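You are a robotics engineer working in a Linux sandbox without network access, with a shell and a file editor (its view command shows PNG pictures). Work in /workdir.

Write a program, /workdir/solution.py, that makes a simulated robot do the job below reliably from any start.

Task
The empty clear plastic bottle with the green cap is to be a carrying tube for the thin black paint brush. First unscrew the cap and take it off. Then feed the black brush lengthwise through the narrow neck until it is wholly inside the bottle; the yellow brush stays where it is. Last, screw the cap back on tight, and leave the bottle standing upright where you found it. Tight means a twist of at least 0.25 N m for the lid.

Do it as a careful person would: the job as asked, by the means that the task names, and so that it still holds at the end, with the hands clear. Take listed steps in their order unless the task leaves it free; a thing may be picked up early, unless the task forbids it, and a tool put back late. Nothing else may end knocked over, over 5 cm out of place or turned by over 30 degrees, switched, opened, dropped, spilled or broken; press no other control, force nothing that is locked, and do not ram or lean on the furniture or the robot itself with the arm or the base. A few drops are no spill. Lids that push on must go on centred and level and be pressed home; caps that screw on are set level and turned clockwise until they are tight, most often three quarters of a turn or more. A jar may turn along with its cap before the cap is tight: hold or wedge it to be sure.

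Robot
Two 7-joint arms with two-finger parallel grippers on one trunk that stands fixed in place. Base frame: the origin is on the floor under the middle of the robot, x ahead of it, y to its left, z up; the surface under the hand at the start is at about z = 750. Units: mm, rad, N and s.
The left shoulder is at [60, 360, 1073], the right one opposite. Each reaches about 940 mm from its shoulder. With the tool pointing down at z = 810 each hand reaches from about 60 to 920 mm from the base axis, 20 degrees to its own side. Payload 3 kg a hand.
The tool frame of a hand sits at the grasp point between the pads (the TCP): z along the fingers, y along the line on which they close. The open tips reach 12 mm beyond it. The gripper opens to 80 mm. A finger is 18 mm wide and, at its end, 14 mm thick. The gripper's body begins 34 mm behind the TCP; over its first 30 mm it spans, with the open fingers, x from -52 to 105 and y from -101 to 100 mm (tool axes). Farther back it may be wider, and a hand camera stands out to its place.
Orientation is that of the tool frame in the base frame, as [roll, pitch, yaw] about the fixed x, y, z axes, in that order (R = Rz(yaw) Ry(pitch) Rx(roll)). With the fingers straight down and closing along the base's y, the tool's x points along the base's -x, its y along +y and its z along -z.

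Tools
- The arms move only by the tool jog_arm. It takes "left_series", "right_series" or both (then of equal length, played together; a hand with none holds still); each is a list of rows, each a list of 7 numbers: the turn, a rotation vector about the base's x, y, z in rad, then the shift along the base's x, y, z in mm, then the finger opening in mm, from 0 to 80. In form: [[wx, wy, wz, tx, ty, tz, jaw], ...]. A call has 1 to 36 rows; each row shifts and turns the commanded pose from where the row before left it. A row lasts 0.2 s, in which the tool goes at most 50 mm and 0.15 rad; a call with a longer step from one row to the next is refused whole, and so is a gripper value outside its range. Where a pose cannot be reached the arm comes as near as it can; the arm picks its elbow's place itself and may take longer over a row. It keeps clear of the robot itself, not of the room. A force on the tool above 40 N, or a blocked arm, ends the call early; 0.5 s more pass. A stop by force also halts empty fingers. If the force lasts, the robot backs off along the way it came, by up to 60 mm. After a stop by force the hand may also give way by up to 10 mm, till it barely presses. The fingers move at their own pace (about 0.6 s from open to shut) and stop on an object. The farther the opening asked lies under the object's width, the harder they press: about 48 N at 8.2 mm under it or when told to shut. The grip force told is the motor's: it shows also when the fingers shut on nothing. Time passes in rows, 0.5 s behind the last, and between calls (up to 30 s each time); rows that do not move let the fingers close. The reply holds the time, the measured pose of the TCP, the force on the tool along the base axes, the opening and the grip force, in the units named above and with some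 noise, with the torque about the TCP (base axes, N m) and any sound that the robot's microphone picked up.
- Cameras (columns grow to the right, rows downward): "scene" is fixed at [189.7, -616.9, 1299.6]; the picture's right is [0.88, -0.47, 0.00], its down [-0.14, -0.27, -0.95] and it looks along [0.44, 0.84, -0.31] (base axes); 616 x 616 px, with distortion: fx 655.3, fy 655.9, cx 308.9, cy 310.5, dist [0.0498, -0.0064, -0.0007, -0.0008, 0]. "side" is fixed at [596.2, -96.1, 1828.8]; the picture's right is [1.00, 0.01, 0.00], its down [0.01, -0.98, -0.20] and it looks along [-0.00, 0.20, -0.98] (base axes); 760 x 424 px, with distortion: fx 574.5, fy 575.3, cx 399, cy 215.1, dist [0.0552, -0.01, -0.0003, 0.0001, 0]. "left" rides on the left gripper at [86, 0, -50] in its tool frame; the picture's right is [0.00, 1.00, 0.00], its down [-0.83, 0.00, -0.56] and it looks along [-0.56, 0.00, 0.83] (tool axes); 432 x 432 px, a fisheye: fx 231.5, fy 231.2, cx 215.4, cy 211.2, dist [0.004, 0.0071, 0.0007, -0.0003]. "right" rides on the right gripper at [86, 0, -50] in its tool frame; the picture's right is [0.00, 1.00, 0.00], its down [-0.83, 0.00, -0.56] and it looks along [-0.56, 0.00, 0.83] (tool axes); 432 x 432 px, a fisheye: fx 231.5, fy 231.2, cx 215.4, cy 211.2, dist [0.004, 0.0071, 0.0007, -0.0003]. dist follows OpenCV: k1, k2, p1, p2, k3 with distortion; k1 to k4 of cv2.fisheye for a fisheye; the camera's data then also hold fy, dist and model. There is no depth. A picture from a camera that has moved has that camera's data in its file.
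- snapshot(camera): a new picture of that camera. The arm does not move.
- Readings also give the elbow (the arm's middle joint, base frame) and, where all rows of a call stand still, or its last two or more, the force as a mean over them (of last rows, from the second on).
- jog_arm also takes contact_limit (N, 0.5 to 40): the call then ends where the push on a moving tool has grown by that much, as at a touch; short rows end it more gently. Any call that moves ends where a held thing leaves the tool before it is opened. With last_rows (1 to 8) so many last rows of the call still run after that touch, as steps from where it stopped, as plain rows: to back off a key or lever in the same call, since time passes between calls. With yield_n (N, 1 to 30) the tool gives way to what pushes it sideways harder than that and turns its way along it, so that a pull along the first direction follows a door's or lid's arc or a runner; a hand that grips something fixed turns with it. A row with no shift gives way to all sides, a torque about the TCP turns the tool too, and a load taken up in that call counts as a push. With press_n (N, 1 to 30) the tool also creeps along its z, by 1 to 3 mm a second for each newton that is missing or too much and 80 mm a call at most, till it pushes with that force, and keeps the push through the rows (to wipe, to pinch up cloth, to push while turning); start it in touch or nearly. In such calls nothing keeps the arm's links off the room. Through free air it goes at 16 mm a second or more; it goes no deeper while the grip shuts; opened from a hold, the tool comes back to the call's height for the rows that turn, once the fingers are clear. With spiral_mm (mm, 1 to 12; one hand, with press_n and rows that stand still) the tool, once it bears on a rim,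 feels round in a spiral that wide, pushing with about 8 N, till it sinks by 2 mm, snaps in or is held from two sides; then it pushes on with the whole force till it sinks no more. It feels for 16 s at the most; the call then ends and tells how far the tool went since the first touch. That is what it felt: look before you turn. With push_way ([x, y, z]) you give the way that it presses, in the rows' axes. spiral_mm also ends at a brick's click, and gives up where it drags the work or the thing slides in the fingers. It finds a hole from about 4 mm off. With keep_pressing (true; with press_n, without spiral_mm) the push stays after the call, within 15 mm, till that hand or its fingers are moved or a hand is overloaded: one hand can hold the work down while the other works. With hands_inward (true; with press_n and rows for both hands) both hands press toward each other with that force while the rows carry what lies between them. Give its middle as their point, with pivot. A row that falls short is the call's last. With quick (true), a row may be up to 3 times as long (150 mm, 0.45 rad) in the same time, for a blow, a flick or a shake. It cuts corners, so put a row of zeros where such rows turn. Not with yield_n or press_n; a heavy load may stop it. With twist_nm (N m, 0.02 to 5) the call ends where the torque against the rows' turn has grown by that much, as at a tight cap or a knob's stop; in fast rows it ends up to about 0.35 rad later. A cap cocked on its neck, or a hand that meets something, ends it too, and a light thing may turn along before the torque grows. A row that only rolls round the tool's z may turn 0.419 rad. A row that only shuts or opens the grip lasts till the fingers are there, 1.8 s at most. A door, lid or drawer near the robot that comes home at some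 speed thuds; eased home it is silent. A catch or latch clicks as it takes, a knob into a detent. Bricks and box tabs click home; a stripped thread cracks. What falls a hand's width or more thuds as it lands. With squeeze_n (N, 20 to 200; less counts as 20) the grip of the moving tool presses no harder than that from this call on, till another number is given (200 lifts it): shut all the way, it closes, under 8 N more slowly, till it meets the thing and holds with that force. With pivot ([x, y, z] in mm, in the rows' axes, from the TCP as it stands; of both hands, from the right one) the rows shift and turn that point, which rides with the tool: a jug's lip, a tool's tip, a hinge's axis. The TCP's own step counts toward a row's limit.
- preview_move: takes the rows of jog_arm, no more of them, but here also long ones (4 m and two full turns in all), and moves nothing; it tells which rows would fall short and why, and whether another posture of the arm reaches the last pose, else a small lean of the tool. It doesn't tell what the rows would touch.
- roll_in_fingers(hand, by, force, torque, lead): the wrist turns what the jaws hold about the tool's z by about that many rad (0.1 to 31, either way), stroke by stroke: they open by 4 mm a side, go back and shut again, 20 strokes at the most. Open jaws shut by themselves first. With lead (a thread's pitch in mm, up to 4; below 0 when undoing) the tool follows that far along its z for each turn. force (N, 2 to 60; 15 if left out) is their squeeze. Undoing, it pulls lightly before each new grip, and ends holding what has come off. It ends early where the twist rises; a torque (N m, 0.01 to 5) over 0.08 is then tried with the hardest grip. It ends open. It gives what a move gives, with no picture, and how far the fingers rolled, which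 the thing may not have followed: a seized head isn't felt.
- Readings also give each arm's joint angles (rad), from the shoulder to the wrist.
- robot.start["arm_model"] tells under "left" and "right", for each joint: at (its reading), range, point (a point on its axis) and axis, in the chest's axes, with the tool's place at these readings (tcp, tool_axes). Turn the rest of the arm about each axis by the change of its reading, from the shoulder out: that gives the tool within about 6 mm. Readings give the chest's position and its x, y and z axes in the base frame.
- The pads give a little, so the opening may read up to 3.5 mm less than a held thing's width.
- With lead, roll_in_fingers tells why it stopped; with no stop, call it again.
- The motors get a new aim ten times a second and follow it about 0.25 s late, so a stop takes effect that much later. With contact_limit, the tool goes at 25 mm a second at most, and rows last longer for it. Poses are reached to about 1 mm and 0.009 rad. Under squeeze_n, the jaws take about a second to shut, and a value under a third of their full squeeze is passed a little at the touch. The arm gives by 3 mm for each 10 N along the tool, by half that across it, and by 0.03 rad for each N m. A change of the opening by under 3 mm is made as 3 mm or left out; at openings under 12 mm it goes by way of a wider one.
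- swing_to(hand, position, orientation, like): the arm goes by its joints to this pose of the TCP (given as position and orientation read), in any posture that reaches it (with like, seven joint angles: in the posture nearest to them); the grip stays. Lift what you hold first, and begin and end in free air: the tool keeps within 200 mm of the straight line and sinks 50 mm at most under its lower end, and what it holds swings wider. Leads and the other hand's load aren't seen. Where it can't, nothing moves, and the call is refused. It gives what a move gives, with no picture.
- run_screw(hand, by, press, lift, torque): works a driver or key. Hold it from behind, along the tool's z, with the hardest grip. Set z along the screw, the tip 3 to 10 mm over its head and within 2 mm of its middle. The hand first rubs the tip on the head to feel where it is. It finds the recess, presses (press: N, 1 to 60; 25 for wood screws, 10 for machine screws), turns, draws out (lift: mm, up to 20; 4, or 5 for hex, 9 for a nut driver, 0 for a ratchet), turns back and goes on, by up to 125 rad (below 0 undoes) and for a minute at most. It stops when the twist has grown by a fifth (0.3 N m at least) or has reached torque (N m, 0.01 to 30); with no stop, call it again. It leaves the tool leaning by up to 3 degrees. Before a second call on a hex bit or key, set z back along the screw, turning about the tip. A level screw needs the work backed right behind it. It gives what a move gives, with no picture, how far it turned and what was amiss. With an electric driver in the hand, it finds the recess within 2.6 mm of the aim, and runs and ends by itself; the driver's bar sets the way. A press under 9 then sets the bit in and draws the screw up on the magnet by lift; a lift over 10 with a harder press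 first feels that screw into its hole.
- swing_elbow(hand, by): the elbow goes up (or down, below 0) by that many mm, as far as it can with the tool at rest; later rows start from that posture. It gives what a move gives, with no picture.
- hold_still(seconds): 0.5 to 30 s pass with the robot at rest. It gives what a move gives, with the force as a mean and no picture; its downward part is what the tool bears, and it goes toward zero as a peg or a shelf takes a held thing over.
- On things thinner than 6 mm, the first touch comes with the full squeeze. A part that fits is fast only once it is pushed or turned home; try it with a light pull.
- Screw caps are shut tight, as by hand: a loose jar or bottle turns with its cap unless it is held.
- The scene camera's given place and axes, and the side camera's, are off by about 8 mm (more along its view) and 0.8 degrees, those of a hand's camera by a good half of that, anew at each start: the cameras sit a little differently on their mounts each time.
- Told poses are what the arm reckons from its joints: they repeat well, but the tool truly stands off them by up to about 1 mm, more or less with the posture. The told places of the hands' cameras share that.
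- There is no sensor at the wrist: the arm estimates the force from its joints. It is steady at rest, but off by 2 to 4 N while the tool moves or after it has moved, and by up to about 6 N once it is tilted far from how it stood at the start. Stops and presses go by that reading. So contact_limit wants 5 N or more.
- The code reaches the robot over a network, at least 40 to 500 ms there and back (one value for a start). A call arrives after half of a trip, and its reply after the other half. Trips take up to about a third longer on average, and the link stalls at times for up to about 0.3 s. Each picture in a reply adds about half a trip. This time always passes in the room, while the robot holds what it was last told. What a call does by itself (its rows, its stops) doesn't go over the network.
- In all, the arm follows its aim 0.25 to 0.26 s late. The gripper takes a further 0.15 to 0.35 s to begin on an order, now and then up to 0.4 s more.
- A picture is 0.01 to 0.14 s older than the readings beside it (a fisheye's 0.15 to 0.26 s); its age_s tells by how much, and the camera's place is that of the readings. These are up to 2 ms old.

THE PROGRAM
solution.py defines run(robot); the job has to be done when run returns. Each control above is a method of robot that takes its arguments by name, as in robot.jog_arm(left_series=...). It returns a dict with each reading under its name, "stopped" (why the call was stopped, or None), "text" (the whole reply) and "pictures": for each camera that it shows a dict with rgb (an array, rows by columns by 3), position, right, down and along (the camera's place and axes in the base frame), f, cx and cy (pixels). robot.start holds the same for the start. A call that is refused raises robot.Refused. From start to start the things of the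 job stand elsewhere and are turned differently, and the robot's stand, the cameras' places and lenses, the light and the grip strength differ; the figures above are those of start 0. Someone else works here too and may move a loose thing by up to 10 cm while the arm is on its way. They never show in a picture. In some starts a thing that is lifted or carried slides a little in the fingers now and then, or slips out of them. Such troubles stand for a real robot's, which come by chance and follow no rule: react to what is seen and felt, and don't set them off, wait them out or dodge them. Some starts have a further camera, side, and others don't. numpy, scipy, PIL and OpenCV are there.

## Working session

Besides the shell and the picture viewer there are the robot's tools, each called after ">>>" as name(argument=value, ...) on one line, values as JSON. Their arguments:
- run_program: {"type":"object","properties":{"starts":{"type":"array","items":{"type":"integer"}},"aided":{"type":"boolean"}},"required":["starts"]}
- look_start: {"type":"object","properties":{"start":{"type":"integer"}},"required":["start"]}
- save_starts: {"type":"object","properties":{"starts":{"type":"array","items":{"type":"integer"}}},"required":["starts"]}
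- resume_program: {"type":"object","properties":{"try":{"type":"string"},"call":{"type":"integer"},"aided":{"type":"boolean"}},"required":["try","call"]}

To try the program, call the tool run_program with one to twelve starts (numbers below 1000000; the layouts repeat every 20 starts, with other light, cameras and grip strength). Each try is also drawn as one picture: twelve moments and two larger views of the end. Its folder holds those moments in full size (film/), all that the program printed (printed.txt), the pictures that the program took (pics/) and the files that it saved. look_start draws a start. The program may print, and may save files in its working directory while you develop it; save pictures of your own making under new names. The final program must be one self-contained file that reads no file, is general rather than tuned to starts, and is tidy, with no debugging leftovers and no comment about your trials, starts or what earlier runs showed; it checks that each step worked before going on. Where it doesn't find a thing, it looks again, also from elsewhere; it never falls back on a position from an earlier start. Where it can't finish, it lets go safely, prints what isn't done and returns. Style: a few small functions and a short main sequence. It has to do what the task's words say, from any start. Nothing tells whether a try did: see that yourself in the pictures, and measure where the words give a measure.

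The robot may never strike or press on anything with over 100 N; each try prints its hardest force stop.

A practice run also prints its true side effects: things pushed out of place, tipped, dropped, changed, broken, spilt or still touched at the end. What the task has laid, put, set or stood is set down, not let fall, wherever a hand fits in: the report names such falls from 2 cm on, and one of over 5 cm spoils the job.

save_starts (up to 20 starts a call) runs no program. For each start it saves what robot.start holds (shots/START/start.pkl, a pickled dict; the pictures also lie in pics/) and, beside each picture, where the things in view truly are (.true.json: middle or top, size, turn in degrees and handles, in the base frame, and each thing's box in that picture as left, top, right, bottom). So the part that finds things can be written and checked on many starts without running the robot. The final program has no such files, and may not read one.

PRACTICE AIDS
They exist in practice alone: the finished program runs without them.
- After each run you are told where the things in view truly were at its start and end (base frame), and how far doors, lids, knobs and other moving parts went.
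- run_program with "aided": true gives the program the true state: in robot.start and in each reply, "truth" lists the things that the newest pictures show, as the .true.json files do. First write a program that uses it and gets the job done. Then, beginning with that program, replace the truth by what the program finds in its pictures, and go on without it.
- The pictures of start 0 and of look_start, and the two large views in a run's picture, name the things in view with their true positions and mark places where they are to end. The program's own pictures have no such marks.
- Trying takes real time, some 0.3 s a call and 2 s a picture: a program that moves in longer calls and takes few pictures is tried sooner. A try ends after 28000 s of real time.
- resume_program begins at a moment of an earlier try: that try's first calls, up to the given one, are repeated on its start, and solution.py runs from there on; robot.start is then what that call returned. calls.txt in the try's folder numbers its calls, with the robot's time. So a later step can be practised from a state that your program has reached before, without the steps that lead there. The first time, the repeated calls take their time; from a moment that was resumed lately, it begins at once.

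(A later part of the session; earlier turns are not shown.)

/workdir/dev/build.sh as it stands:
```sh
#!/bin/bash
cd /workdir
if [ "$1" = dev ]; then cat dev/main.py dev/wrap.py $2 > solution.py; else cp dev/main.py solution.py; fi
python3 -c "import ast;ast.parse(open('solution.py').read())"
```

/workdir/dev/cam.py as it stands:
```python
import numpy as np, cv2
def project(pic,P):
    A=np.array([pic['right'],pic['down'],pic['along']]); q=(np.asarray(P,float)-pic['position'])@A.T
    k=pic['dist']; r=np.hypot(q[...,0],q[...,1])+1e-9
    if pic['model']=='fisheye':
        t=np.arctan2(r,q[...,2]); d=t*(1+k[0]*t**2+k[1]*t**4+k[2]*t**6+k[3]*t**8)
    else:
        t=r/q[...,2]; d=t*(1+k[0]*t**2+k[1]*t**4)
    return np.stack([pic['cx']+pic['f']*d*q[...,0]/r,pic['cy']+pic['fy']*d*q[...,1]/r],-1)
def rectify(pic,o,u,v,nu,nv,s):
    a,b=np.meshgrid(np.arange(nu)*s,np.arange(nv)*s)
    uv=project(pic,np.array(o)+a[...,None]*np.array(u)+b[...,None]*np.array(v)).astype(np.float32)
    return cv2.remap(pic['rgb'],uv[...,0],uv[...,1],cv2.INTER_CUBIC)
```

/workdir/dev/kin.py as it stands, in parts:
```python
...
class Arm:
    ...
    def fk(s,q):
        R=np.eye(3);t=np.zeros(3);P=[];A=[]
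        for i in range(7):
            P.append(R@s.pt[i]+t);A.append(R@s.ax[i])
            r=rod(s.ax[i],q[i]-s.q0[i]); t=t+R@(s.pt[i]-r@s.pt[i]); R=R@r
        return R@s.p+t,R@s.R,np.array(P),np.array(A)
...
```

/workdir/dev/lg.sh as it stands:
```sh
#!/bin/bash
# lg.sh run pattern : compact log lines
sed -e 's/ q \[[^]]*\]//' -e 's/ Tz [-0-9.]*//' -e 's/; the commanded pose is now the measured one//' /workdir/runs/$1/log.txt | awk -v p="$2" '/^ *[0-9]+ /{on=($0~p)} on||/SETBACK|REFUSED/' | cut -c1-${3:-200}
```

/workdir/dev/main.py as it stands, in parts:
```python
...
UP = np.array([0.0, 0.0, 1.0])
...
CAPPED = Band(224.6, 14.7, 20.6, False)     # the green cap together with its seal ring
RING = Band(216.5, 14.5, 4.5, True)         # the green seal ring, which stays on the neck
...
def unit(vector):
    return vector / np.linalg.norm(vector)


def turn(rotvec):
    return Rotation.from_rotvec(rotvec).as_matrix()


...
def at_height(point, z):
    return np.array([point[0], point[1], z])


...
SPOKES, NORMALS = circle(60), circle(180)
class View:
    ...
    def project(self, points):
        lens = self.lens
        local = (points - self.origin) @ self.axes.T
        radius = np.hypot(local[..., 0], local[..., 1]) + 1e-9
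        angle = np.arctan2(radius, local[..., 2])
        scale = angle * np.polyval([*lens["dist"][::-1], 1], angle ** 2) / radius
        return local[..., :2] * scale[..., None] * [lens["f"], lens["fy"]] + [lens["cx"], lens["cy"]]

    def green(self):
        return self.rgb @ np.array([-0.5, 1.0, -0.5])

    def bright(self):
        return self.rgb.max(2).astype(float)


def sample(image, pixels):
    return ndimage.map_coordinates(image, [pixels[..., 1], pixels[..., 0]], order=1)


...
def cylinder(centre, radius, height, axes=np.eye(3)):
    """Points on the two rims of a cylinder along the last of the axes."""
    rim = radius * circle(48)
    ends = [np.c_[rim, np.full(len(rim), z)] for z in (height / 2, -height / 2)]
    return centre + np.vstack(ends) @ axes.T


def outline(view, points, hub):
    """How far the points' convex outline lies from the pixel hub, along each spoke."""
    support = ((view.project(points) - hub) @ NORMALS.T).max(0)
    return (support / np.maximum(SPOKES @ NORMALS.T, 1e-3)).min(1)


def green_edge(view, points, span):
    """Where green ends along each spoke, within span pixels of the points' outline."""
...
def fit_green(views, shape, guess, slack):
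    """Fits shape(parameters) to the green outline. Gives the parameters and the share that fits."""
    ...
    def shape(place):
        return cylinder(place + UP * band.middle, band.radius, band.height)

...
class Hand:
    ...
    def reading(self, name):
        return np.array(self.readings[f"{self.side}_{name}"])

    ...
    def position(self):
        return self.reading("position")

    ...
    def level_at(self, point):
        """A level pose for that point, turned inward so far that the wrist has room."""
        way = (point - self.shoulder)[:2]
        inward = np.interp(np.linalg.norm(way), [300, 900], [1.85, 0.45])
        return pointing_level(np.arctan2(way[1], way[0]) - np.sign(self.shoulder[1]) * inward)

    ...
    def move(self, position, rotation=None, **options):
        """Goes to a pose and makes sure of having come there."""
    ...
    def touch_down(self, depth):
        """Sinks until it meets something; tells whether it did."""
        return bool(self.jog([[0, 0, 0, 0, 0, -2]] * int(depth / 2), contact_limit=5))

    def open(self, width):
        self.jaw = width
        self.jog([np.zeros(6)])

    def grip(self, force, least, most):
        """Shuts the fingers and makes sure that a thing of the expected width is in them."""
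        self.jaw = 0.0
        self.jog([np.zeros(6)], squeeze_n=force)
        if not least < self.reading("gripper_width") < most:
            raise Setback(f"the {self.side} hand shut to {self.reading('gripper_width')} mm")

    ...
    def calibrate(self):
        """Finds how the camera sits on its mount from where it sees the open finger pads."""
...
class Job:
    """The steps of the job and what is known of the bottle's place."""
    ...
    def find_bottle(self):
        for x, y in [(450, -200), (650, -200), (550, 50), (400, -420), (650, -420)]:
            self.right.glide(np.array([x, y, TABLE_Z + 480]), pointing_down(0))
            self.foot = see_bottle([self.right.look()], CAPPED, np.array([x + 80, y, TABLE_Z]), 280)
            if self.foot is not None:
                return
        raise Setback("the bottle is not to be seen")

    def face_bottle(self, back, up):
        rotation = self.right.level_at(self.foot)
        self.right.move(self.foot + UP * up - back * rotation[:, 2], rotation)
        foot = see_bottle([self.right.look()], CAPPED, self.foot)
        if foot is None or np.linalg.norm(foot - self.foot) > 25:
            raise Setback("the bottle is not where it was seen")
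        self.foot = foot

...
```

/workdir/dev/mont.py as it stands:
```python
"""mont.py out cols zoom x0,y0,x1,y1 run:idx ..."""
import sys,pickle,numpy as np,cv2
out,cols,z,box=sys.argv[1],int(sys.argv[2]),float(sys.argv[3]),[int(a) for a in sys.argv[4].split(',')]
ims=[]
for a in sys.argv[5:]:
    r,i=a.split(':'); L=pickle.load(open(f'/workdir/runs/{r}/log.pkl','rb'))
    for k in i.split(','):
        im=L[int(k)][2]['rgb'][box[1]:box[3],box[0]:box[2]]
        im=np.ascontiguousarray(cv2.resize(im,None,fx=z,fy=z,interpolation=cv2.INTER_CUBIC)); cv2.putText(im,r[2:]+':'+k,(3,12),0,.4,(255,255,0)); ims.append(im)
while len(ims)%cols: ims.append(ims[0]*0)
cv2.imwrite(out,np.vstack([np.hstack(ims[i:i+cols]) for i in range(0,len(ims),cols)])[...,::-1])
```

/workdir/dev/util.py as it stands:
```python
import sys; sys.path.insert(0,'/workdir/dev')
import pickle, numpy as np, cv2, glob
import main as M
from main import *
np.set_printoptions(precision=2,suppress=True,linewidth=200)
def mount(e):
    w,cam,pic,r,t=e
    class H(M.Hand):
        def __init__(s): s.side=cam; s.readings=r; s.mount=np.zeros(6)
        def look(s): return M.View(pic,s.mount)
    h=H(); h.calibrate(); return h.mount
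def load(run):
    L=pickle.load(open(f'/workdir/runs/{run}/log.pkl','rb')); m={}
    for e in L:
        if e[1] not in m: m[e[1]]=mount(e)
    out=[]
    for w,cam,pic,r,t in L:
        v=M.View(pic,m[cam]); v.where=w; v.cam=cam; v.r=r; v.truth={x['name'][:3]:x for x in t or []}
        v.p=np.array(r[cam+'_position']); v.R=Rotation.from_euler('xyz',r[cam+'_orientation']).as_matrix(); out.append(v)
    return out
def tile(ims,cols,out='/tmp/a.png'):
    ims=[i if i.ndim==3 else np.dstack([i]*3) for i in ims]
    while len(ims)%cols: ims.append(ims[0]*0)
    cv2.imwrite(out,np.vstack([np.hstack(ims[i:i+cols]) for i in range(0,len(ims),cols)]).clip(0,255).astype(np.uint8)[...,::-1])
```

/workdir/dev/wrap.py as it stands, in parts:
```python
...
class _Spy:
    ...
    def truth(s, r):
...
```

```bash
cd /workdir
cat > /tmp/r.py <<'E'
import sys; sys.path.insert(0,'/workdir/dev')
from util import *
import cam
ims=[]
def side(proj,rgb,o,c):
    w=unit(np.cross(at_height(c-o,0),UP)); a,b=np.meshgrid(np.arange(-50,50,.4),np.arange(995,740,-.4))
    p=proj(at_height(c,0)+a[...,None]*w+b[...,None]*UP).astype(np.float32); im=cv2.remap(rgb,p[...,0],p[...,1],2)
    for z in range(750,990,20): im[int((995-z)/.4),:12]=255; cv2.putText(im,str(z-750),(13,int((995-z)/.4)+4),0,.35,(255,255,255))
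    for x in (-33,33): im[::12,int((x+50)/.4)]=(255,0,0)
    return im
for r,i in (('008_start7',6),('008_start2',20),('009_start19',4)):
    v=load(r)[i]; ims.append(side(v.project,v.rgb,v.origin,np.array(v.truth['sod']['centre'],float)))
v=load('009_start19')[4]; ims.append(cv2.resize(v.rgb[60:360,140:300],(340,ims[0].shape[0])))
cv2.imwrite('/tmp/a.png',np.hstack(ims)[...,::-1])
E
python3 /tmp/r.py;  dev/lg.sh 009_start11 'fetch|/stand|take_cap' | grep -v -e fit_green -e snap | cut -c1-110 | sed -n 8,32p
```

```text
      truth soda[753, -160, 866] y177 t0  | blac[480, 150, 753] y-180 t89  | lid[753, -160, 978] y177 t0 
       see_bottle [751.23, -161.59, 750.0]
 15 t22 fetch_bottle/hold_bottle jog_ R [750.0, -163.9, 866.5] w 80.0 F [0.7, 3.0, -2.9]   
 16 t23 fetch_bottle/hold_bottle jog_ R [750.3, -164.1, 866.9] w 59.8 F [0.3, 2.8, 0.2] {'squeeze_n': 25}  
 17 t25 fetch_bottle/stand_bottle jog_ R [750.1, -164.1, 877.8] w 59.4 F [0.7, 3.2, -2.7]   
 18 t30 fetch_bottle/stand_bottle jog_ R [501.2, -193.6, 878.3] w 59.4 F [1.3, 3.2, -2.6]   
 19 t32 fetch_bottle/stand_bottle jog_ R [500.6, -193.5, 867.2] w 59.4 F [0.3, 3.3, 0.1] {'contact_limit': 5} 
 20 t33 fetch_bottle/stand_bottle jog_ R [500.6, -193.5, 867.2] w 80.0 F [0.5, 3.2, -0.3]   
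 21 t35 fetch_bottle/stand_bottle jog_ R [515.5, -250.9, 887.2] w 80.0 F [1.1, 3.8, -2.2]   
 22 t36 fetch_bottle/hold_bottle/face_bottle jog_ R [518.0, -263.4, 975.4] w 80.0 F [2.2, 2.7, -2.4]   
      truth soda[509, -193, 866] y-140 t0  | blac[480, 150, 753] y-180 t89  | lid[509, -193, 978] y-140 t0 
       see_bottle [508.64, -194.96, 750.0]
 25 t41 fetch_bottle/hold_bottle jog_ R [509.9, -197.4, 865.2] w 80.0 F [0.6, 2.0, -0.1]   
 26 t43 fetch_bottle/hold_bottle jog_ R [509.9, -197.5, 865.4] w 59.9 F [0.6, 2.1, 0.0] {'squeeze_n': 25}  
 27 t48 take_cap_off jog_ L [509.1, -195.3, 1150.1] w 80.0 F [-0.6, -1.0, -0.2]   
 28 t49 take_cap_off/measure_bottle jog_ L [509.1, -195.2, 1028.5] w 80.0 F [-0.5, 0.0, 0.5]   
      truth soda[509, -193, 867] y-140 t0  | blac[480, 150, 753] y-180 t89  | lid[509, -193, 979] y-140 t0 
 31 t55 take_cap_off/measure_bottle jog_ L [508.4, -194.5, 1028.7] w 80.0 F [-2.7, -1.4, -0.2]   
      truth soda[509, -193, 867] y-140 t0  | blac[480, 150, 753] y-180 t89  | lid[509, -193, 979] y-140 t0 
       see_bottle [508.48, -193.14, 751.39]
 34 t58 take_cap_off jog_ L [508.5, -193.3, 1005.9] w 50.0 F [-2.4, -1.3, 0.0]   
 35 t60 take_cap_off jog_ L [508.7, -193.4, 985.3] w 50.0 F [-0.8, -1.6, 0.0]   
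 36 t62 take_cap_off jog_ L [508.8, -193.4, 985.4] w 30.6 F [-0.6, -1.7, 0.1] {'squeeze_n': 40}  
      truth soda[509, -193, 867] y-140 t0  | blac[480, 150, 753] y-180 t89  | lid[508, -193, 979] y-140 t0 in[
 39 t94 take_cap_off roll L [508.7, -193.8, 994.2] w 30.8 F [-1.9, -0.4, -1.6] {'by': -15, 'force': 30, 'lead'
```

View /tmp/a.png

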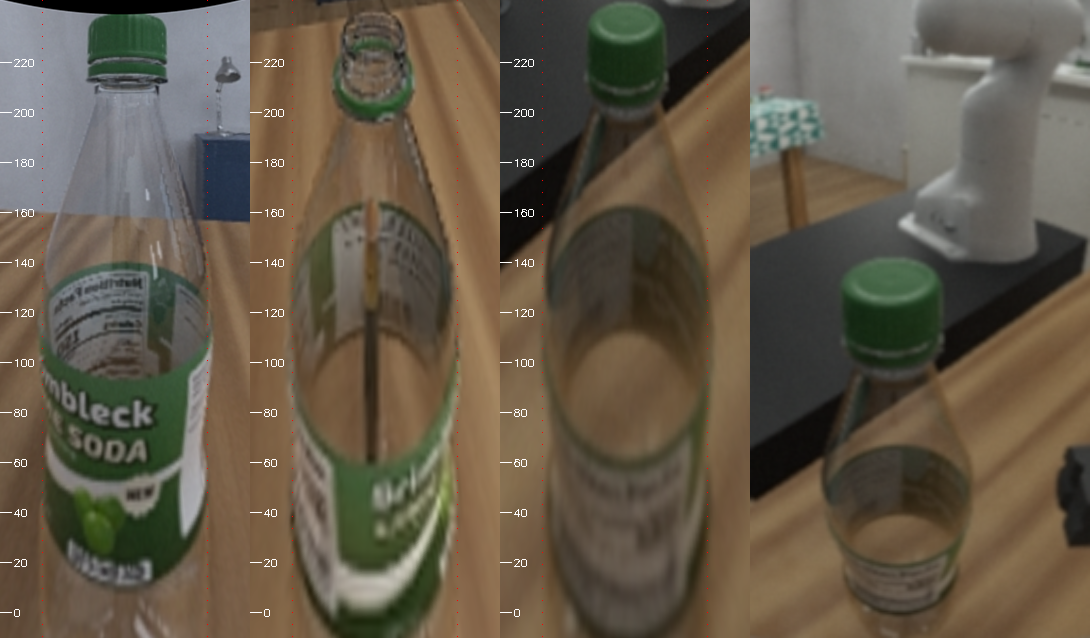

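```bash
cd /workdir; cat > dev/x_prof.py <<'E'

def _run(robot):
    job = Job(robot); r = job.right
    r.calibrate(); job.find_bottle(); job.face_bottle(130, 360); job.face_bottle(75, 225)
    def tr():
        t = [x for x in robot.snapshot(camera='right')['truth'] if x['name'].startswith('soda')][0]
        return np.array(t['centre'], float), t['tilt']
    c = job.foot
    for h in (136, 126, 116, 106, 96, 86, 76):
        R = r.level_at(job.foot)
        r.move(at_height(c, 750 + h) - 3 * R[:, 2], R, pace=18)
        r.grip(25, 30, 70); w = r.reading('gripper_width'); c0, t0 = tr()
        r.move(r.position + UP * 12, pace=6); r.move(r.position + R[:, 1] * 40, pace=20); r.move(r.position - R[:, 1] * 40, pace=20)
        w2 = r.reading('gripper_width'); r.touch_down(18); z = r.position[2] - 750; c1, t1 = tr()
        r.open(80); c, t2 = tr()
        print(h, 'w', w, w2, 'z', round(z, 1), c0[2], c1[2], 'tilt', t0, t1, t2, 'release', ((c - c1) @ R).round())
E
dev/build.sh dev dev/x_prof.py
```

```text
(no output)
```

>>> run_program(starts=[7,11,14], aided=true)

```text
start 7: the program ran to its end; ended at 87 s after 81 calls; force stops 0; side effects: none; picture: runs/010_start7/film.png
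truly, at the start (base frame, mm): soda bottle middle [570.0, -54.0, 866.0], turned 154.0 degrees; black paint brush middle [480.0, 150.0, 753.0], turned 180.0 degrees; lid middle [570.0, -54.0, 978.0], turned 154.0 degrees
truly, at the end (base frame, mm): soda bottle middle [565.0, -55.0, 866.0], turned 155.0 degrees; black paint brush middle [480.0, 150.0, 753.0], turned 180.0 degrees; lid middle [565.0, -55.0, 978.0], turned 155.0 degrees; yellow paint brush middle [620.0, 190.0, 753.0], turned 180.0 degrees
136 w 62.1 62.0 z 135.6 867.0 867.0 tilt 0 0 0 release [ 0. -7.  1.]
126 w 61.2 61.0 z 126.0 867.0 867.0 tilt 0 0 0 release [-1. -0. -1.]
116 w 60.1 60.0 z 115.7 867.0 867.0 tilt 0 0 0 release [-1.  1. -0.]
106 w 59.0 58.7 z 106.2 866.0 867.0 tilt 0 0 0 release [-1.  1. -1.]
96 w 57.8 57.6 z 95.5 867.0 867.0 tilt 0 0 0 release [-1.  0.  0.]
86 w 56.6 56.5 z 85.9 867.0 867.0 tilt 0 0 0 release [-1.  0.  0.]
76 w 58.2 57.9 z 76.1 867.0 867.0 tilt 0 0 0 release [-1. -0. -1.]

start 11: the program ran to its end; ended at 99 s after 81 calls; force stops 0; side effects: none; picture: runs/010_start11/film.png
truly, at the start (base frame, mm): soda bottle middle [753.0, -160.0, 866.0], turned 177.0 degrees; black paint brush middle [480.0, 150.0, 753.0], turned -180.0 degrees; lid middle [753.0, -160.0, 978.0], turned 177.0 degrees
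truly, at the end (base frame, mm): soda bottle middle [752.0, -159.0, 866.0], turned 173.0 degrees; black paint brush middle [480.0, 150.0, 753.0], turned -180.0 degrees; lid middle [752.0, -159.0, 978.0], turned 173.0 degrees; yellow paint brush middle [620.0, 190.0, 753.0], turned -180.0 degrees
136 w 61.4 60.6 z 136.0 867.0 867.0 tilt 0 0 0 release [-1.  0.  0.]
126 w 59.9 59.9 z 125.5 867.0 867.0 tilt 0 0 0 release [-1.  0. -1.]
116 w 58.9 58.7 z 116.4 867.0 867.0 tilt 0 0 0 release [-1.  0. -1.]
106 w 57.5 57.5 z 105.7 867.0 867.0 tilt 0 0 0 release [-1.  0.  0.]
96 w 56.6 56.5 z 96.6 866.0 867.0 tilt 0 0 0 release [-1. -1. -0.]
86 w 55.4 55.4 z 85.9 866.0 867.0 tilt 0 0 0 release [-1.  0.  0.]
76 w 56.8 56.8 z 75.2 867.0 867.0 tilt 0 0 0 release [-1.  0.  0.]

start 14: the program ran to its end; ended at 104 s after 81 calls; force stops 0; side effects: none; picture: runs/010_start14/film.png
truly, at the start (base frame, mm): soda bottle middle [462.0, -309.0, 866.0], turned -141.0 degrees; black paint brush middle [480.0, 100.0, 753.0], turned -180.0 degrees; lid middle [462.0, -309.0, 978.0], turned -141.0 degrees
truly, at the end (base frame, mm): soda bottle middle [464.0, -310.0, 866.0], turned -140.0 degrees; black paint brush middle [480.0, 100.0, 753.0], turned -180.0 degrees; lid middle [464.0, -310.0, 978.0], turned -140.0 degrees
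136 w 61.8 61.8 z 136.0 867.0 867.0 tilt 0 0 0 release [-1.  0.  0.]
126 w 60.9 60.9 z 125.7 867.0 867.0 tilt 0 0 0 release [-1.  0.  0.]
116 w 60.0 60.0 z 115.7 867.0 867.0 tilt 0 0 0 release [-1.  0.  0.]
106 w 58.8 58.8 z 105.8 867.0 867.0 tilt 0 0 0 release [-1.  0.  0.]
96 w 57.9 57.6 z 95.8 866.0 867.0 tilt 0 0 0 release [-1.  0.  0.]
86 w 57.0 56.7 z 86.8 866.0 867.0 tilt 0 0 0 release [-1. -0. -1.]
76 w 58.2 57.9 z 75.3 867.0 867.0 tilt 0 0 0 release [-1.  0.  0.]
```

```bash
cd /workdir
cat > /tmp/r.py <<'E'
import sys; sys.path.insert(0,'/workdir/dev')
from util import *
import kin
A=kin.Arm('right')
for r in ['009_start0','009_start4','009_start19','009_start14','010_start11']:
    seen=set()
    for v in load(r):
        q=np.array(v.r['right_joint angles']); p=np.array(v.r['right_position'])
        if p[2]<1000 and tuple((p/40).round()) not in seen:
            seen.add(tuple((p/40).round()))
            pp,R,P,X=A.fk(q)
            # wrist centre = closest point of axis 6 to axis 5
            n=np.cross(X[4],X[5]); t=np.linalg.solve(np.c_[X[4],-X[5],n],P[5]-P[4]); w=P[4]+t[0]*X[4]
            print(r,p.round(),q.round(1),'wrist',w.round(),'dz',round(w[2]-pp[2]),'ax6',X[5].round(1),'elbow',np.round(v.r['right_elbow']))
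E
python3 /tmp/r.py
```

```text
009_start0 [749. -95. 976.] [ 0.2  0.6 -0.   1.8  2.1  1.2  0.6] wrist [ 614. -259. 1048.] dz 72 ax6 [ 0.7 -0.4  0.6] elbow [ 305. -315. 1284.]
009_start0 [ 518. -263.  975.] [-0.   0.4 -0.2  2.1  1.2  1.9  0.5] wrist [ 529. -474. 1052.] dz 76 ax6 [0.9 0.2 0.5] elbow [ 264. -384. 1327.]
009_start0 [ 500. -193.  866.] [ 0.1  0.6 -0.2  2.1  1.3  1.8  0.3] wrist [ 525. -401.  949.] dz 82 ax6 [0.9 0.2 0.3] elbow [ 315. -357. 1278.]
009_start4 [ 384. -305.  974.] [-0.1  0.3 -0.1  2.3  0.7  2.   0.3] wrist [ 491. -483. 1059.] dz 84 ax6 [0.7 0.6 0.3] elbow [ 237. -397. 1345.]
009_start4 [ 519. -262.  975.] [-0.2  0.4 -0.1  2.1  1.2  1.8  0.5] wrist [ 529. -474. 1051.] dz 77 ax6 [0.8 0.2 0.5] elbow [ 260. -402. 1328.]
009_start4 [ 500. -193.  866.] [-0.1  0.6  0.   2.2  1.2  1.7  0.3] wrist [ 524. -401.  949.] dz 83 ax6 [0.9 0.2 0.3] elbow [ 312. -385. 1279.]
009_start19 [ 408. -173.  974.] [ 0.1  0.4 -0.1  2.2  0.9  2.   0.4] wrist [ 528. -345. 1055.] dz 81 ax6 [0.6 0.6 0.4] elbow [ 253. -349. 1336.]
009_start14 [ 476. -382.  976.] [-0.4  0.4 -0.1  2.2  1.   1.9  0.4] wrist [ 472. -592. 1055.] dz 79 ax6 [0.9 0.1 0.4] elbow [ 236. -447. 1334.]
009_start14 [ 518. -263.  976.] [-0.3  0.4  0.1  2.2  1.1  1.8  0.5] wrist [ 526. -474. 1052.] dz 76 ax6 [0.8 0.2 0.5] elbow [ 254. -417. 1329.]
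009_start14 [ 502. -193.  866.] [-0.2  0.6  0.1  2.2  1.2  1.6  0.4] wrist [ 523. -402.  949.] dz 83 ax6 [0.9 0.2 0.4] elbow [ 310. -406. 1278.]
010_start11 [ 721. -229.  975.] [-0.   0.5 -0.   2.   1.9  1.4  0.6] wrist [ 590. -398. 1047.] dz 71 ax6 [ 0.7 -0.3  0.6] elbow [ 293. -373. 1302.]
010_start11 [ 750. -164.  886.] [0.  0.8 0.  1.8 2.  1.3 0.5] wrist [ 625. -335.  961.] dz 75 ax6 [ 0.8 -0.4  0.5] elbow [ 343. -348. 1235.]
010_start11 [ 750. -162.  856.] [-0.   0.9  0.1  1.7  1.9  1.3  0.5] wrist [ 629. -335.  935.] dz 78 ax6 [ 0.8 -0.4  0.5] elbow [ 354. -357. 1214.]
```

```bash
cd /workdir; cat > /tmp/r.py <<'E'
import sys; sys.path.insert(0,'/workdir/dev')
from util import *
for s in (0,4,7,11,14,19):
    V=load(f'009_start{s}'); out=[]
    for i,v in enumerate(V[:8]):
        if i<2: continue
        t=np.array(v.truth['lid']['centre'],float); t[2]-=3.4
        shape=lambda p: cylinder(np.array([p[0],p[1],t[2]]),p[2],p[3])
        f,sh=fit_green([v],shape,np.array([t[0],t[1],14.7,20.6]),np.array([10,10,5,5.]))
        d=t-v.origin; w=unit(at_height(d,0))
        out.append('d%d/%d r%.1f h%.1f e%+.1f s%.2f'%(np.linalg.norm(d),np.degrees(np.arcsin(-d[2]/np.linalg.norm(d))),f[2],f[3],(np.r_[f[:2],t[2]]-t)@w,sh))
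    print(s,' | '.join(out))
E
python3 /tmp/r.py; grep snap runs/009_start4/log.txt | awk '{printf "%s %s %s; ", $2,$4,$5}'
```

```text
0 d552/34 r8.0 h25.8 e+2.0 s0.77 | d291/50 r14.9 h20.0 e-0.2 s1.00 | d162/33 r15.1 h20.5 e+0.1 s1.00 | d162/33 r15.0 h20.7 e-0.4 s1.00 | d139/49 r14.9 h19.9 e+0.6 s1.00 | d139/49 r15.0 h19.7 e+0.3 s1.00
4 d308/80 r15.1 h14.6 e-0.8 s1.00 | d287/50 r14.9 h22.0 e-1.5 s1.00 | d153/34 r15.2 h20.9 e-1.3 s1.00 | d153/34 r15.2 h20.6 e-1.1 s1.00 | d133/50 r14.9 h20.2 e+0.8 s1.00 | d134/49 r15.1 h19.7 e+0.8 s1.00
7 d387/50 r14.5 h20.9 e-0.3 s1.00 | d276/50 r14.9 h20.4 e+0.6 s1.00 | d143/32 r15.4 h20.9 e+0.9 s1.00 | d140/34 r15.3 h21.0 e+1.3 s1.00 | d124/47 r15.1 h19.9 e+1.2 s1.00 | d124/47 r15.1 h20.1 e+0.4 s0.97
11 d485/37 r13.5 h19.9 e-0.6 s1.00 | d275/52 r14.7 h20.6 e-1.0 s1.00 | d139/35 r15.0 h20.4 e-2.0 s0.98 | d135/37 r15.0 h20.5 e-1.7 s0.97 | d126/50 r15.0 h20.0 e+0.2 s0.98 | d126/51 r14.9 h20.0 e+0.3 s0.98
14 d335/65 r14.9 h19.4 e-0.3 s1.00 | d280/50 r15.0 h20.3 e+0.9 s1.00 | d148/33 r15.3 h20.8 e-0.2 s0.98 | d149/33 r15.3 h20.8 e+0.2 s0.98 | d133/50 r14.9 h19.8 e+0.2 s1.00 | d133/51 r15.0 h19.9 e-0.2 s1.00
19 d319/76 r15.5 h2.8 e+1.4 s1.00 | d288/49 r15.0 h21.6 e+2.2 s1.00 | d154/33 r15.5 h21.1 e+1.7 s1.00
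snap #0 ; snap #1 ; fetch_bottle/find_bottle right #2; fetch_bottle/face_bottle right #3; fetch_bottle/hold_bottle/face_bottle right #4; fetch_bottle/hold_bottle/face_bottle right #5; take_cap_off/measure_bottle left #6; take_cap_off/measure_bottle left #7; take_cap_off left #8; take_cap_off left #9; take_cap_off left #10; take_cap_off/measure_bottle left #11; take_cap_off/measure_bottle left #12; pick_brush left #13; pick_brush left #14; pick_brush left #15; feed_brush left #16; feed_brush right #17; feed_brush left #18; feed_brush left #19; feed_brush left #20; feed_brush left #21; feed_brush right #22; put_cap_on/measure_bottle left #23; put_cap_on/measure_bottle left #24; put_cap_on left #25; put_cap_on left #26; put_cap_on left #27; put_cap_on left #28; put_cap_on left #29; put_cap_on left #30; put_cap_on/measure_bottle left #31; put_cap_on/measure_bottle left #32; face_bottle right #33; 
```

```bash
cd /workdir; python3 dev/mont.py /tmp/a.png 5 1.3 120,150,312,380 009_start7:8,9,10,12,26 009_start7:27,28,29,30,11 009_start0:8,9,10,12,26 009_start0:27,28,29,30,11;  python3 dev/mont.py /tmp/b.png 6 1.1 120,150,312,432 009_start0:16,18,19,20,21,22 009_start11:16,18,19,20,21,22 009_start14:16,18,19,20,21,22
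```

```text
(no output)
```

View /tmp/a.png

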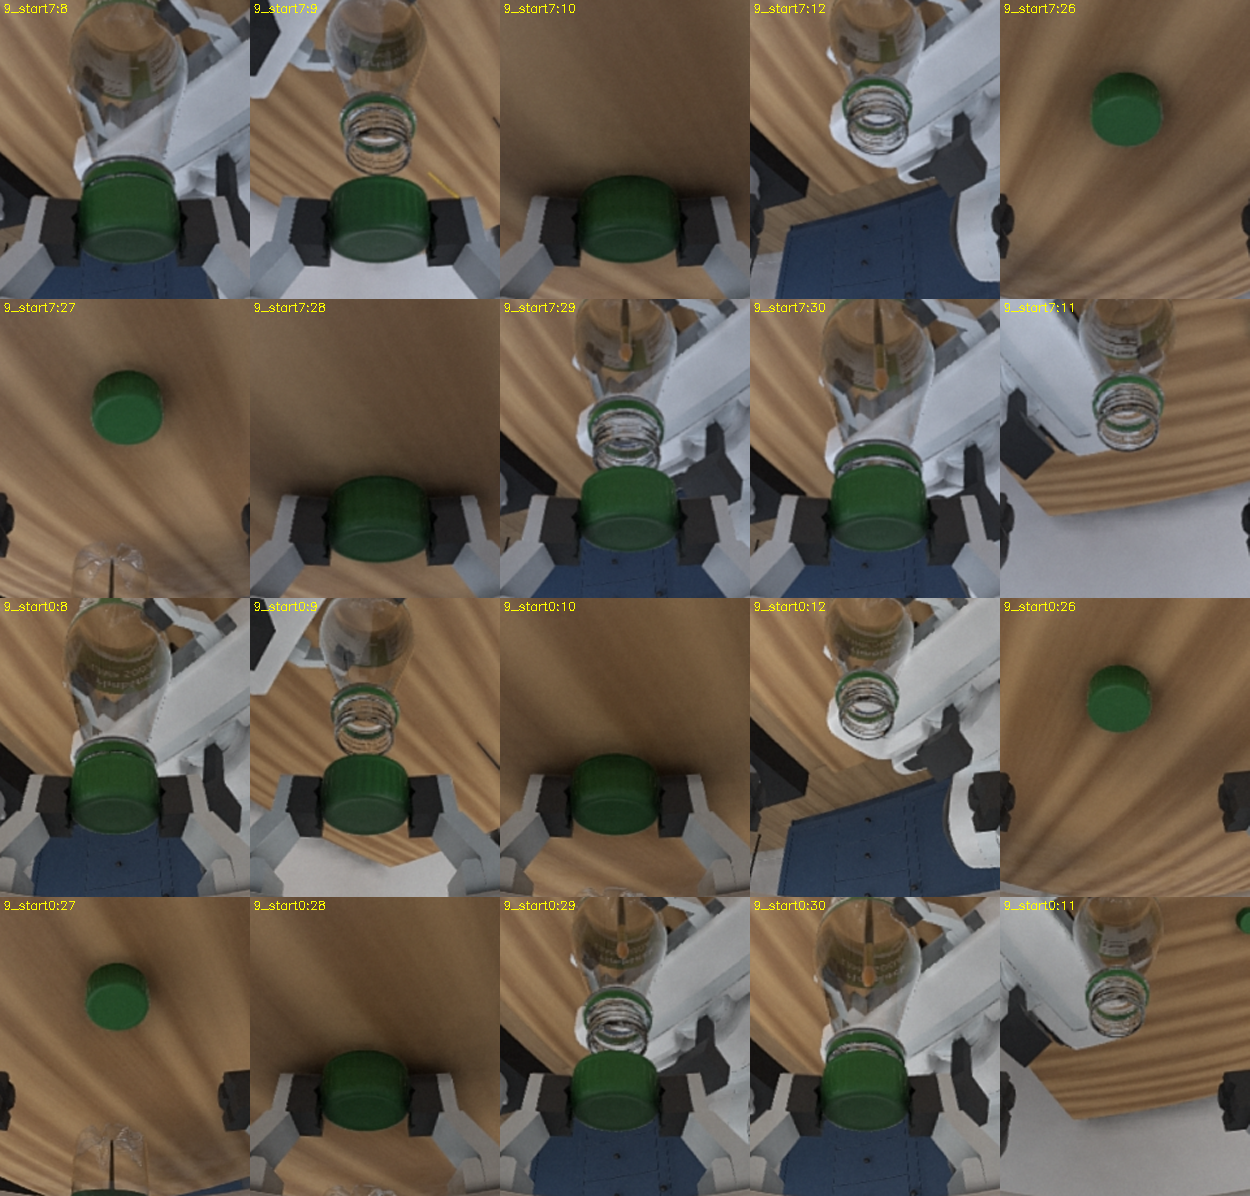

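View /tmp/b.png

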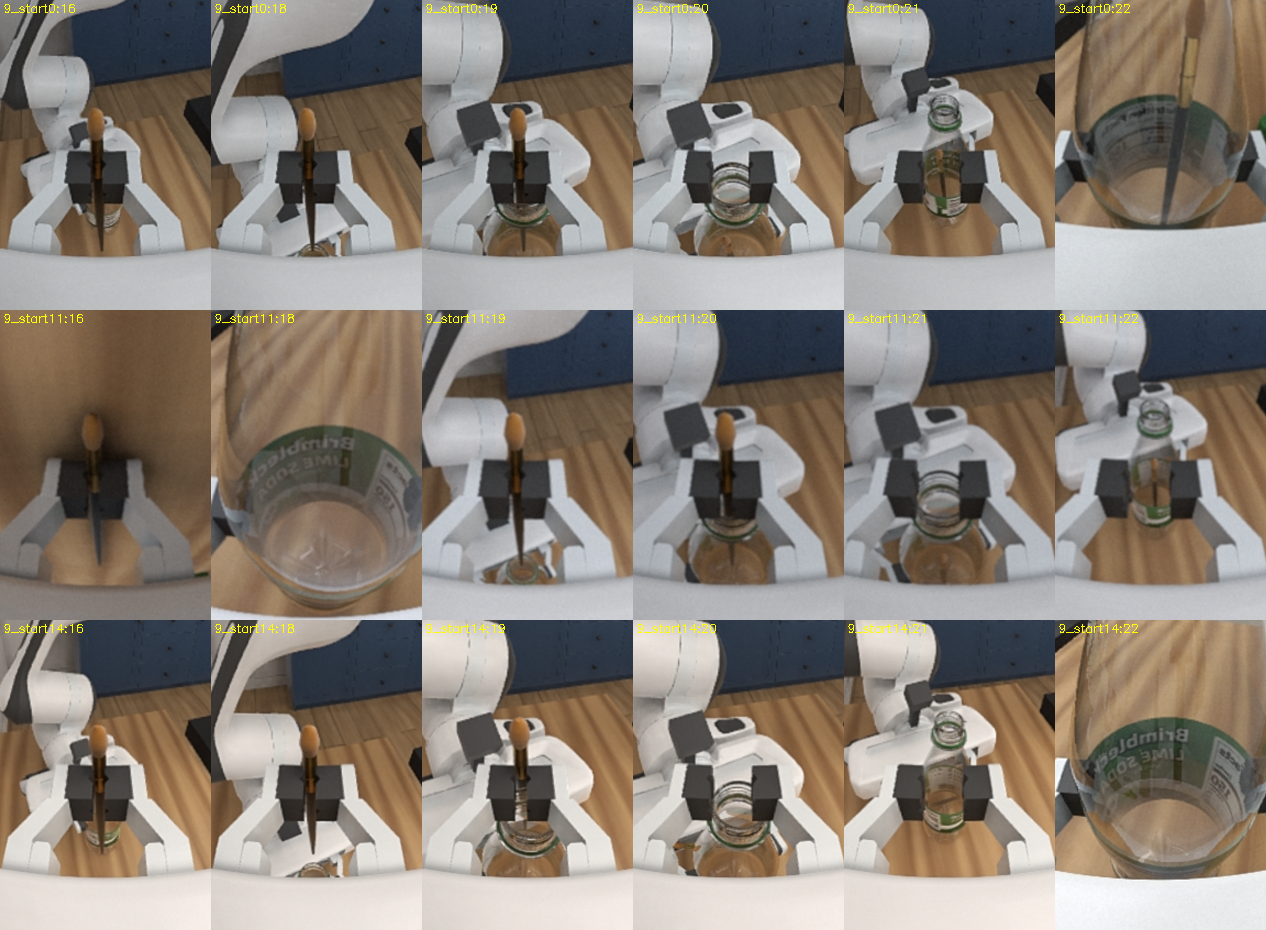

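```bash
cd /workdir
cat > /tmp/r.py <<'E'
import sys; sys.path.insert(0,'/workdir/dev')
from util import *
def fitg(views, shape, guess, slack, spans=(12,6,3)):
    fitted = guess
    for span in spans:
        edges = [green_edge(view, shape(fitted), span) for view in views]
        clear = np.concatenate([edge[2] for edge in edges])
        def misfit(parameters):
            gaps = [outline(view, shape(parameters), hub) - reach for view, (hub, reach, _) in zip(views, edges)]
            return np.r_[np.concatenate(gaps) * clear, (parameters - guess) / slack]
        result = least_squares(misfit, fitted, loss="cauchy", f_scale=span / 4, x_scale=slack); fitted = result.x
    return fitted, np.mean(clear & (np.abs(result.fun[:len(clear)]) < 1.5))
for s in (0,4,7,11,14):
    V=load(f'009_start{s}')
    for i,v in enumerate(V):
        if v.cam=='left' and 28<v.r['left_gripper_width']<33 and abs(v.p[2]-985)>10 and v.p[2]>900:
            t=(np.array(v.truth['lid']['centre'])-v.p)@v.R
            sh=lambda p: cylinder(v.p+v.R@p[:3],15.1,15.0,v.R@turn([0,p[3],0]))
            f,q=fitg([v],sh,np.array([0,0,7.,0]),np.array([1,1,8,.1]))
            sh=lambda p: cylinder(v.p+v.R@p[:3],15.1,15.0,v.R)
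            g,q2=fitg([v],sh,np.array([0,0,7.]),np.array([1,1,8]))
            sh=lambda p: cylinder(v.p+v.R@np.r_[t[0],p[0],t[2]],p[1],p[2],v.R)
            h,q3=fitg([v],sh,np.array([0,15,15.]),np.array([1,5,8]))
            print(s,i,'true',t.round(1),'fit',f[:3].round(1),np.degrees(f[3]).round(1),round(q,2),'| notilt',g.round(1),round(q2,2),'| rh',h[1:].round(1))
    for i,v in enumerate(V):
        if v.cam=='left' and v.where=='put_cap_on' and abs(v.p[2]-820)<3 and abs(V[i+1].p[2]-820)<3:
            t=np.array(v.truth['lid']['centre'],float)
            f,q=fitg([v,V[i+1]],lambda p: cylinder(p[:3],p[3],p[4]),np.r_[t,15,15],np.array([10,10,5,5,5.]))
            print('   table',t,f.round(1),round(q,2))
E
python3 /tmp/r.py
```

```text
0 9 true [ 0.3 -0.3  5.3] fit [-0.   0.   7.1] 0.1 0.77 | notilt [-0.   0.   7.1] 0.77 | rh [16.5 10.6]
0 29 true [-0.4 -0.2  7.1] fit [-0.1 -0.2  8.2] 0.9 0.85 | notilt [-0.5 -0.2  8.5] 0.85 | rh [15.5 12. ]
   table [591. -50. 758.] [590.  -49.7 757.5  14.9  14.6] 1.0
4 9 true [0.5 0.1 6. ] fit [0.5 0.  7.1] 0.7 0.82 | notilt [0.1 0.  7.3] 0.8 | rh [16.  12.1]
4 29 true [1.8 0.3 6.2] fit [1.  0.4 6.3] 0.7 0.9 | notilt [0.7 0.4 6.6] 0.92 | rh [14.9 14.5]
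   table [591. -49. 758.] [590.9 -50.  757.4  15.   14.6] 0.99
7 9 true [0.4 0.6 6.2] fit [0.5 0.5 6.4] 0.4 0.8 | notilt [0.2 0.5 6.6] 0.8 | rh [15.6 14.2]
7 29 true [-0.3  0.1 10.4] fit [0.3 0.6 9.9] 1.5 0.83 | notilt [-0.4  0.6 10.4] 0.88 | rh [15.2 14.6]
   table [590. -50. 758.] [589.9 -50.7 757.7  15.2  14.4] 1.0
11 9 true [0.5 0.5 7.3] fit [0.1 0.2 7.3] 0.9 0.72 | notilt [-0.3  0.2  7.6] 0.73 | rh [15.1 14.3]
11 30 true [ 0.1 -0.8  5.7] fit [ 0.8 -0.5  5.2] 1.6 0.8 | notilt [ 0.1 -0.6  5.7] 0.8 | rh [15.3 14.5]
   table [597. -54. 758.] [596.4 -53.5 757.6  14.9  14.9] 1.0
14 9 true [0.6 0.1 6. ] fit [0.9 0.  7.2] -0.3 0.8 | notilt [1.  0.  7.1] 0.8 | rh [15.5 12.2]
14 29 true [-0.4 -0.3  6.4] fit [1.  0.6 7.1] 0.0 0.85 | notilt [0.9 0.6 7.2] 0.85 | rh [15.5 11.8]
   table [590. -49. 758.] [590.  -49.3 757.1  15.1  14.9] 1.0
```

```bash
cd /workdir; for s in 0 4 7 11 14; do echo == $s; dev/lg.sh 009_start$s 'put_cap_on|take_cap_off/meas' 250| grep -e fit_green -e 'contact_limit.*STOP' -e spiral -e roll | sed -e 's/stopped in row.*//' -e 's/put_cap_on//' | cut -c1-130; done
cat > /tmp/r.py <<'E'
import sys; sys.path.insert(0,'/workdir/dev')
from util import *
def ridge(view, points, span):
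    hub = view.project(points.mean(0))
    reach = outline(view, points, hub)[:, None] + np.arange(-span - 3, span + 3.1, 0.2)
    profile = sample(view.green(), hub + reach[..., None] * SPOKES[:, None])
    fall = -36 * ndimage.gaussian_filter1d(profile, 6, axis=1, order=2)[:, 15:-15]
    return hub, reach[np.arange(len(SPOKES)), fall.argmax(1) + 15], fall.max(1) > 2.5
old=M.green_edge
for s in (0,4,7,11,14):
    V=load(f'009_start{s}'); I=[i for i,v in enumerate(V) if v.where.endswith('measure_bottle')]
    for a in (I[2],I[4]):
        t=np.array(V[a].truth['sod']['centre'],float); t[2]=750.7+216.5
        M.green_edge=ridge
        f,q=fit_green(V[a:a+2],lambda p: cylinder(p[:3],p[3],0),np.r_[t,14],np.array([10,10,5,5.]))
        g=[fit_green([v],lambda p: cylinder(p[:3],13.8,0),f[:3],np.array([10,10,.01]))[0][:2] for v in V[a:a+2]]
        M.green_edge=old
        e,q2=fit_green(V[a:a+2],lambda p: cylinder(p[:3],p[3],p[4]),np.r_[t,14.5,4.5],np.array([10,10,5,5.,5]))
        print(s,t[:2],'ridge',f.round(1),round(q,2),(g[0]-f[:2]).round(1),(g[1]-f[:2]).round(1),'edge',e.round(1),round(q2,2))
E
python3 /tmp/r.py
```

```text
== 0
       fit_green [[499.0, -189.82, 750.47], 0.99]
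       fit_green [[498.74, -189.06, 749.6], 0.71]
       fit_green [[498.51, -189.37, 749.62], 0.61]
123 t243  jog_ L [499.0, -189.6, 988.5] w 30.7 F [0.9, 1.1, -0.7] {'contact_limit': 5}  STOP 
126 t273  roll L [497.3, -189.4, 986.8] w 47.5 F [1.0, 1.1, -1.5] {'by': 15, 'force': 30, 'lead': 3, 'torque': 0.45} ['fingers rol
       fit_green [[498.76, -188.73, 751.03], 0.98]
== 4
       fit_green [[499.28, -188.27, 750.58], 0.99]
       fit_green [[499.16, -186.79, 750.69], 0.68]
       fit_green [[499.21, -187.14, 750.58], 0.67]
123 t217  jog_ L [498.6, -187.7, 987.9] w 30.5 F [-1.4, 0.9, 0.7] {'contact_limit': 5}  STOP 
126 t245  roll L [499.4, -187.7, 985.4] w 47.8 F [-1.3, 0.4, -0.4] {'by': 15, 'force': 30, 'lead': 3, 'torque': 0.45} ['fingers ro
       fit_green [[498.27, -188.38, 751.17], 0.98]
== 7
       fit_green [[491.7, -196.32, 751.41], 0.93]
       fit_green [[491.37, -196.13, 751.28], 0.7]
       fit_green [[491.51, -196.69, 750.9], 0.63]
123 t216  jog_ L [491.8, -196.5, 992.6] w 30.4 F [2.4, 0.0, 0.9] {'contact_limit': 5}  STOP 
126 t234  jog_ L [486.8, -194.7, 992.6] w 30.4 F [10.9, -1.5, 7.6] {'press_n': 8, 'spiral_mm': 5} ['the left tool went since the f
== 11
       fit_green [[508.48, -193.14, 751.39], 0.82]
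       fit_green [[507.93, -191.82, 751.11], 0.54]
       fit_green [[508.37, -192.52, 750.17], 0.53]
126 t237  jog_ L [508.5, -193.1, 987.8] w 30.4 F [0.0, -0.7, 2.7] {'contact_limit': 5}  STOP 
129 t266  roll L [508.7, -191.6, 984.9] w 46.9 F [0.1, -1.5, 1.4] {'by': 15, 'force': 30, 'lead': 3, 'torque': 0.45} ['fingers rol
       fit_green [[508.42, -191.75, 751.87], 0.88]
== 14
       fit_green [[501.57, -189.38, 750.56], 0.95]
       fit_green [[501.27, -188.97, 750.46], 0.68]
       fit_green [[500.08, -183.68, 750.8], 0.64]
125 t243  jog_ L [500.4, -184.4, 989.0] w 30.6 F [-1.7, 0.4, 2.2] {'contact_limit': 5}  STOP 
128 t273  roll L [501.4, -185.7, 986.5] w 47.7 F [-2.4, 1.3, -1.2] {'by': 15, 'force': 30, 'lead': 3, 'torque': 0.45} ['fingers ro
       fit_green [[500.55, -187.19, 751.84], 0.96]
0 [ 499. -190.] ridge [ 498.8 -189.1  966.4   14. ] 0.79 [-0.1 -0.2] [-0.1  0.3] edge [ 498.8 -189.2  966.5   15.5    0. ] 0.82
0 [ 499. -190.] ridge [ 498.7 -189.1  966.8   13.9] 0.78 [-0.1  0.2] [0.1 0. ] edge [ 498.8 -189.2  966.8   15.4    0.2] 0.83
4 [ 499. -187.] ridge [ 499.2 -187.   967.3   14.1] 0.77 [-0.1  0.3] [0.3 0. ] edge [ 499.3 -187.2  967.2   15.6    0. ] 0.82
4 [ 499. -188.] ridge [ 499.2 -187.3  967.2   14.1] 0.78 [-0.2  0.2] [0.2 0. ] edge [ 499.2 -187.5  967.1   15.5    0.4] 0.82
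7 [ 491. -196.] ridge [ 491.4 -196.3  968.    14.1] 0.78 [-0.2  0. ] [0.1 0.1] edge [ 491.5 -196.5  967.8   15.5    0.4] 0.83
7 [ 491. -196.] ridge [ 491.6 -196.6  967.9   14.1] 0.76 [-0.1  0.4] [ 0.2 -0. ] edge [ 491.7 -196.7  967.8   15.5    0.5] 0.81
11 [ 509. -193.] ridge [ 508.1 -192.1  967.8   14. ] 0.69 [-0.2 -0.4] [-0.3  0.5] edge [ 508.  -192.2  967.8   15.5   -0. ] 0.76
11 [ 509. -193.] ridge [ 508.1 -192.3  967.4   14. ] 0.66 [-0.2 -0.4] [-0.5  0.7] edge [ 508.  -192.4  967.5   15.4   -0. ] 0.7
14 [ 501. -190.] ridge [ 501.4 -189.3  966.9   14.2] 0.78 [-0.2  0.3] [0.3 0.1] edge [ 501.5 -189.4  966.9   15.7    0. ] 0.84
14 [ 501. -190.] ridge [ 500.2 -183.9  967.3   14.3] 0.76 [-0.3  0.6] [0.3 0.3] edge [ 500.3 -184.1  967.3   15.7    0.1] 0.79
```

```bash
cd /workdir
cat > /tmp/r.py <<'E'
import sys; sys.path.insert(0,'/workdir/dev')
from util import *
ims=[]
def go(v,tag):
    t=v.truth['bla']; c=(np.array(t['centre'])-v.p)@v.R
    zs=np.arange(-15,70,.5); ys=np.arange(-15,15.1,.5)
    g=np.stack(np.meshgrid([-147.],zs,ys,indexing='ij'),-1)[0][...,[0,2,1]]@v.R.T+v.p
    light=sample(v.bright(),v.project(g)); fl=ndimage.grey_closing(light,size=(1,25))
    d=1-light/(fl+5); pr=ndimage.uniform_filter1d(d[:,18:-18].max(1),3)
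    true=10.3+(c[2]-10.3)*147/58
    im=np.hstack([light,d*400,np.where(np.arange(61)[None]<pr[:,None]*80,255,0)]); im=cv2.resize(im.clip(0,255).astype(np.uint8),None,fx=1.4,fy=1.4); im=np.dstack([im]*3)
    im[int((true+15)*2.8),::4]=(255,0,0); im[:,int((122+16)*1.4)]=(0,200,0); cv2.putText(im,tag,(2,230),0,.4,(255,255,0)); ims.append(im)
for s in (0,4,7,11,14):
    V=load(f'009_start{s}')
    I=[i for i,v in enumerate(V) if v.cam=='left' and 2<v.r['left_gripper_width']<8]
    for i in I: go(V[i],f'{s}:{i}')
tile([ims[j*4+i] for i in range(4) for j in range(5)],5)
E
python3 /tmp/r.py
```

```text
(no output)
```

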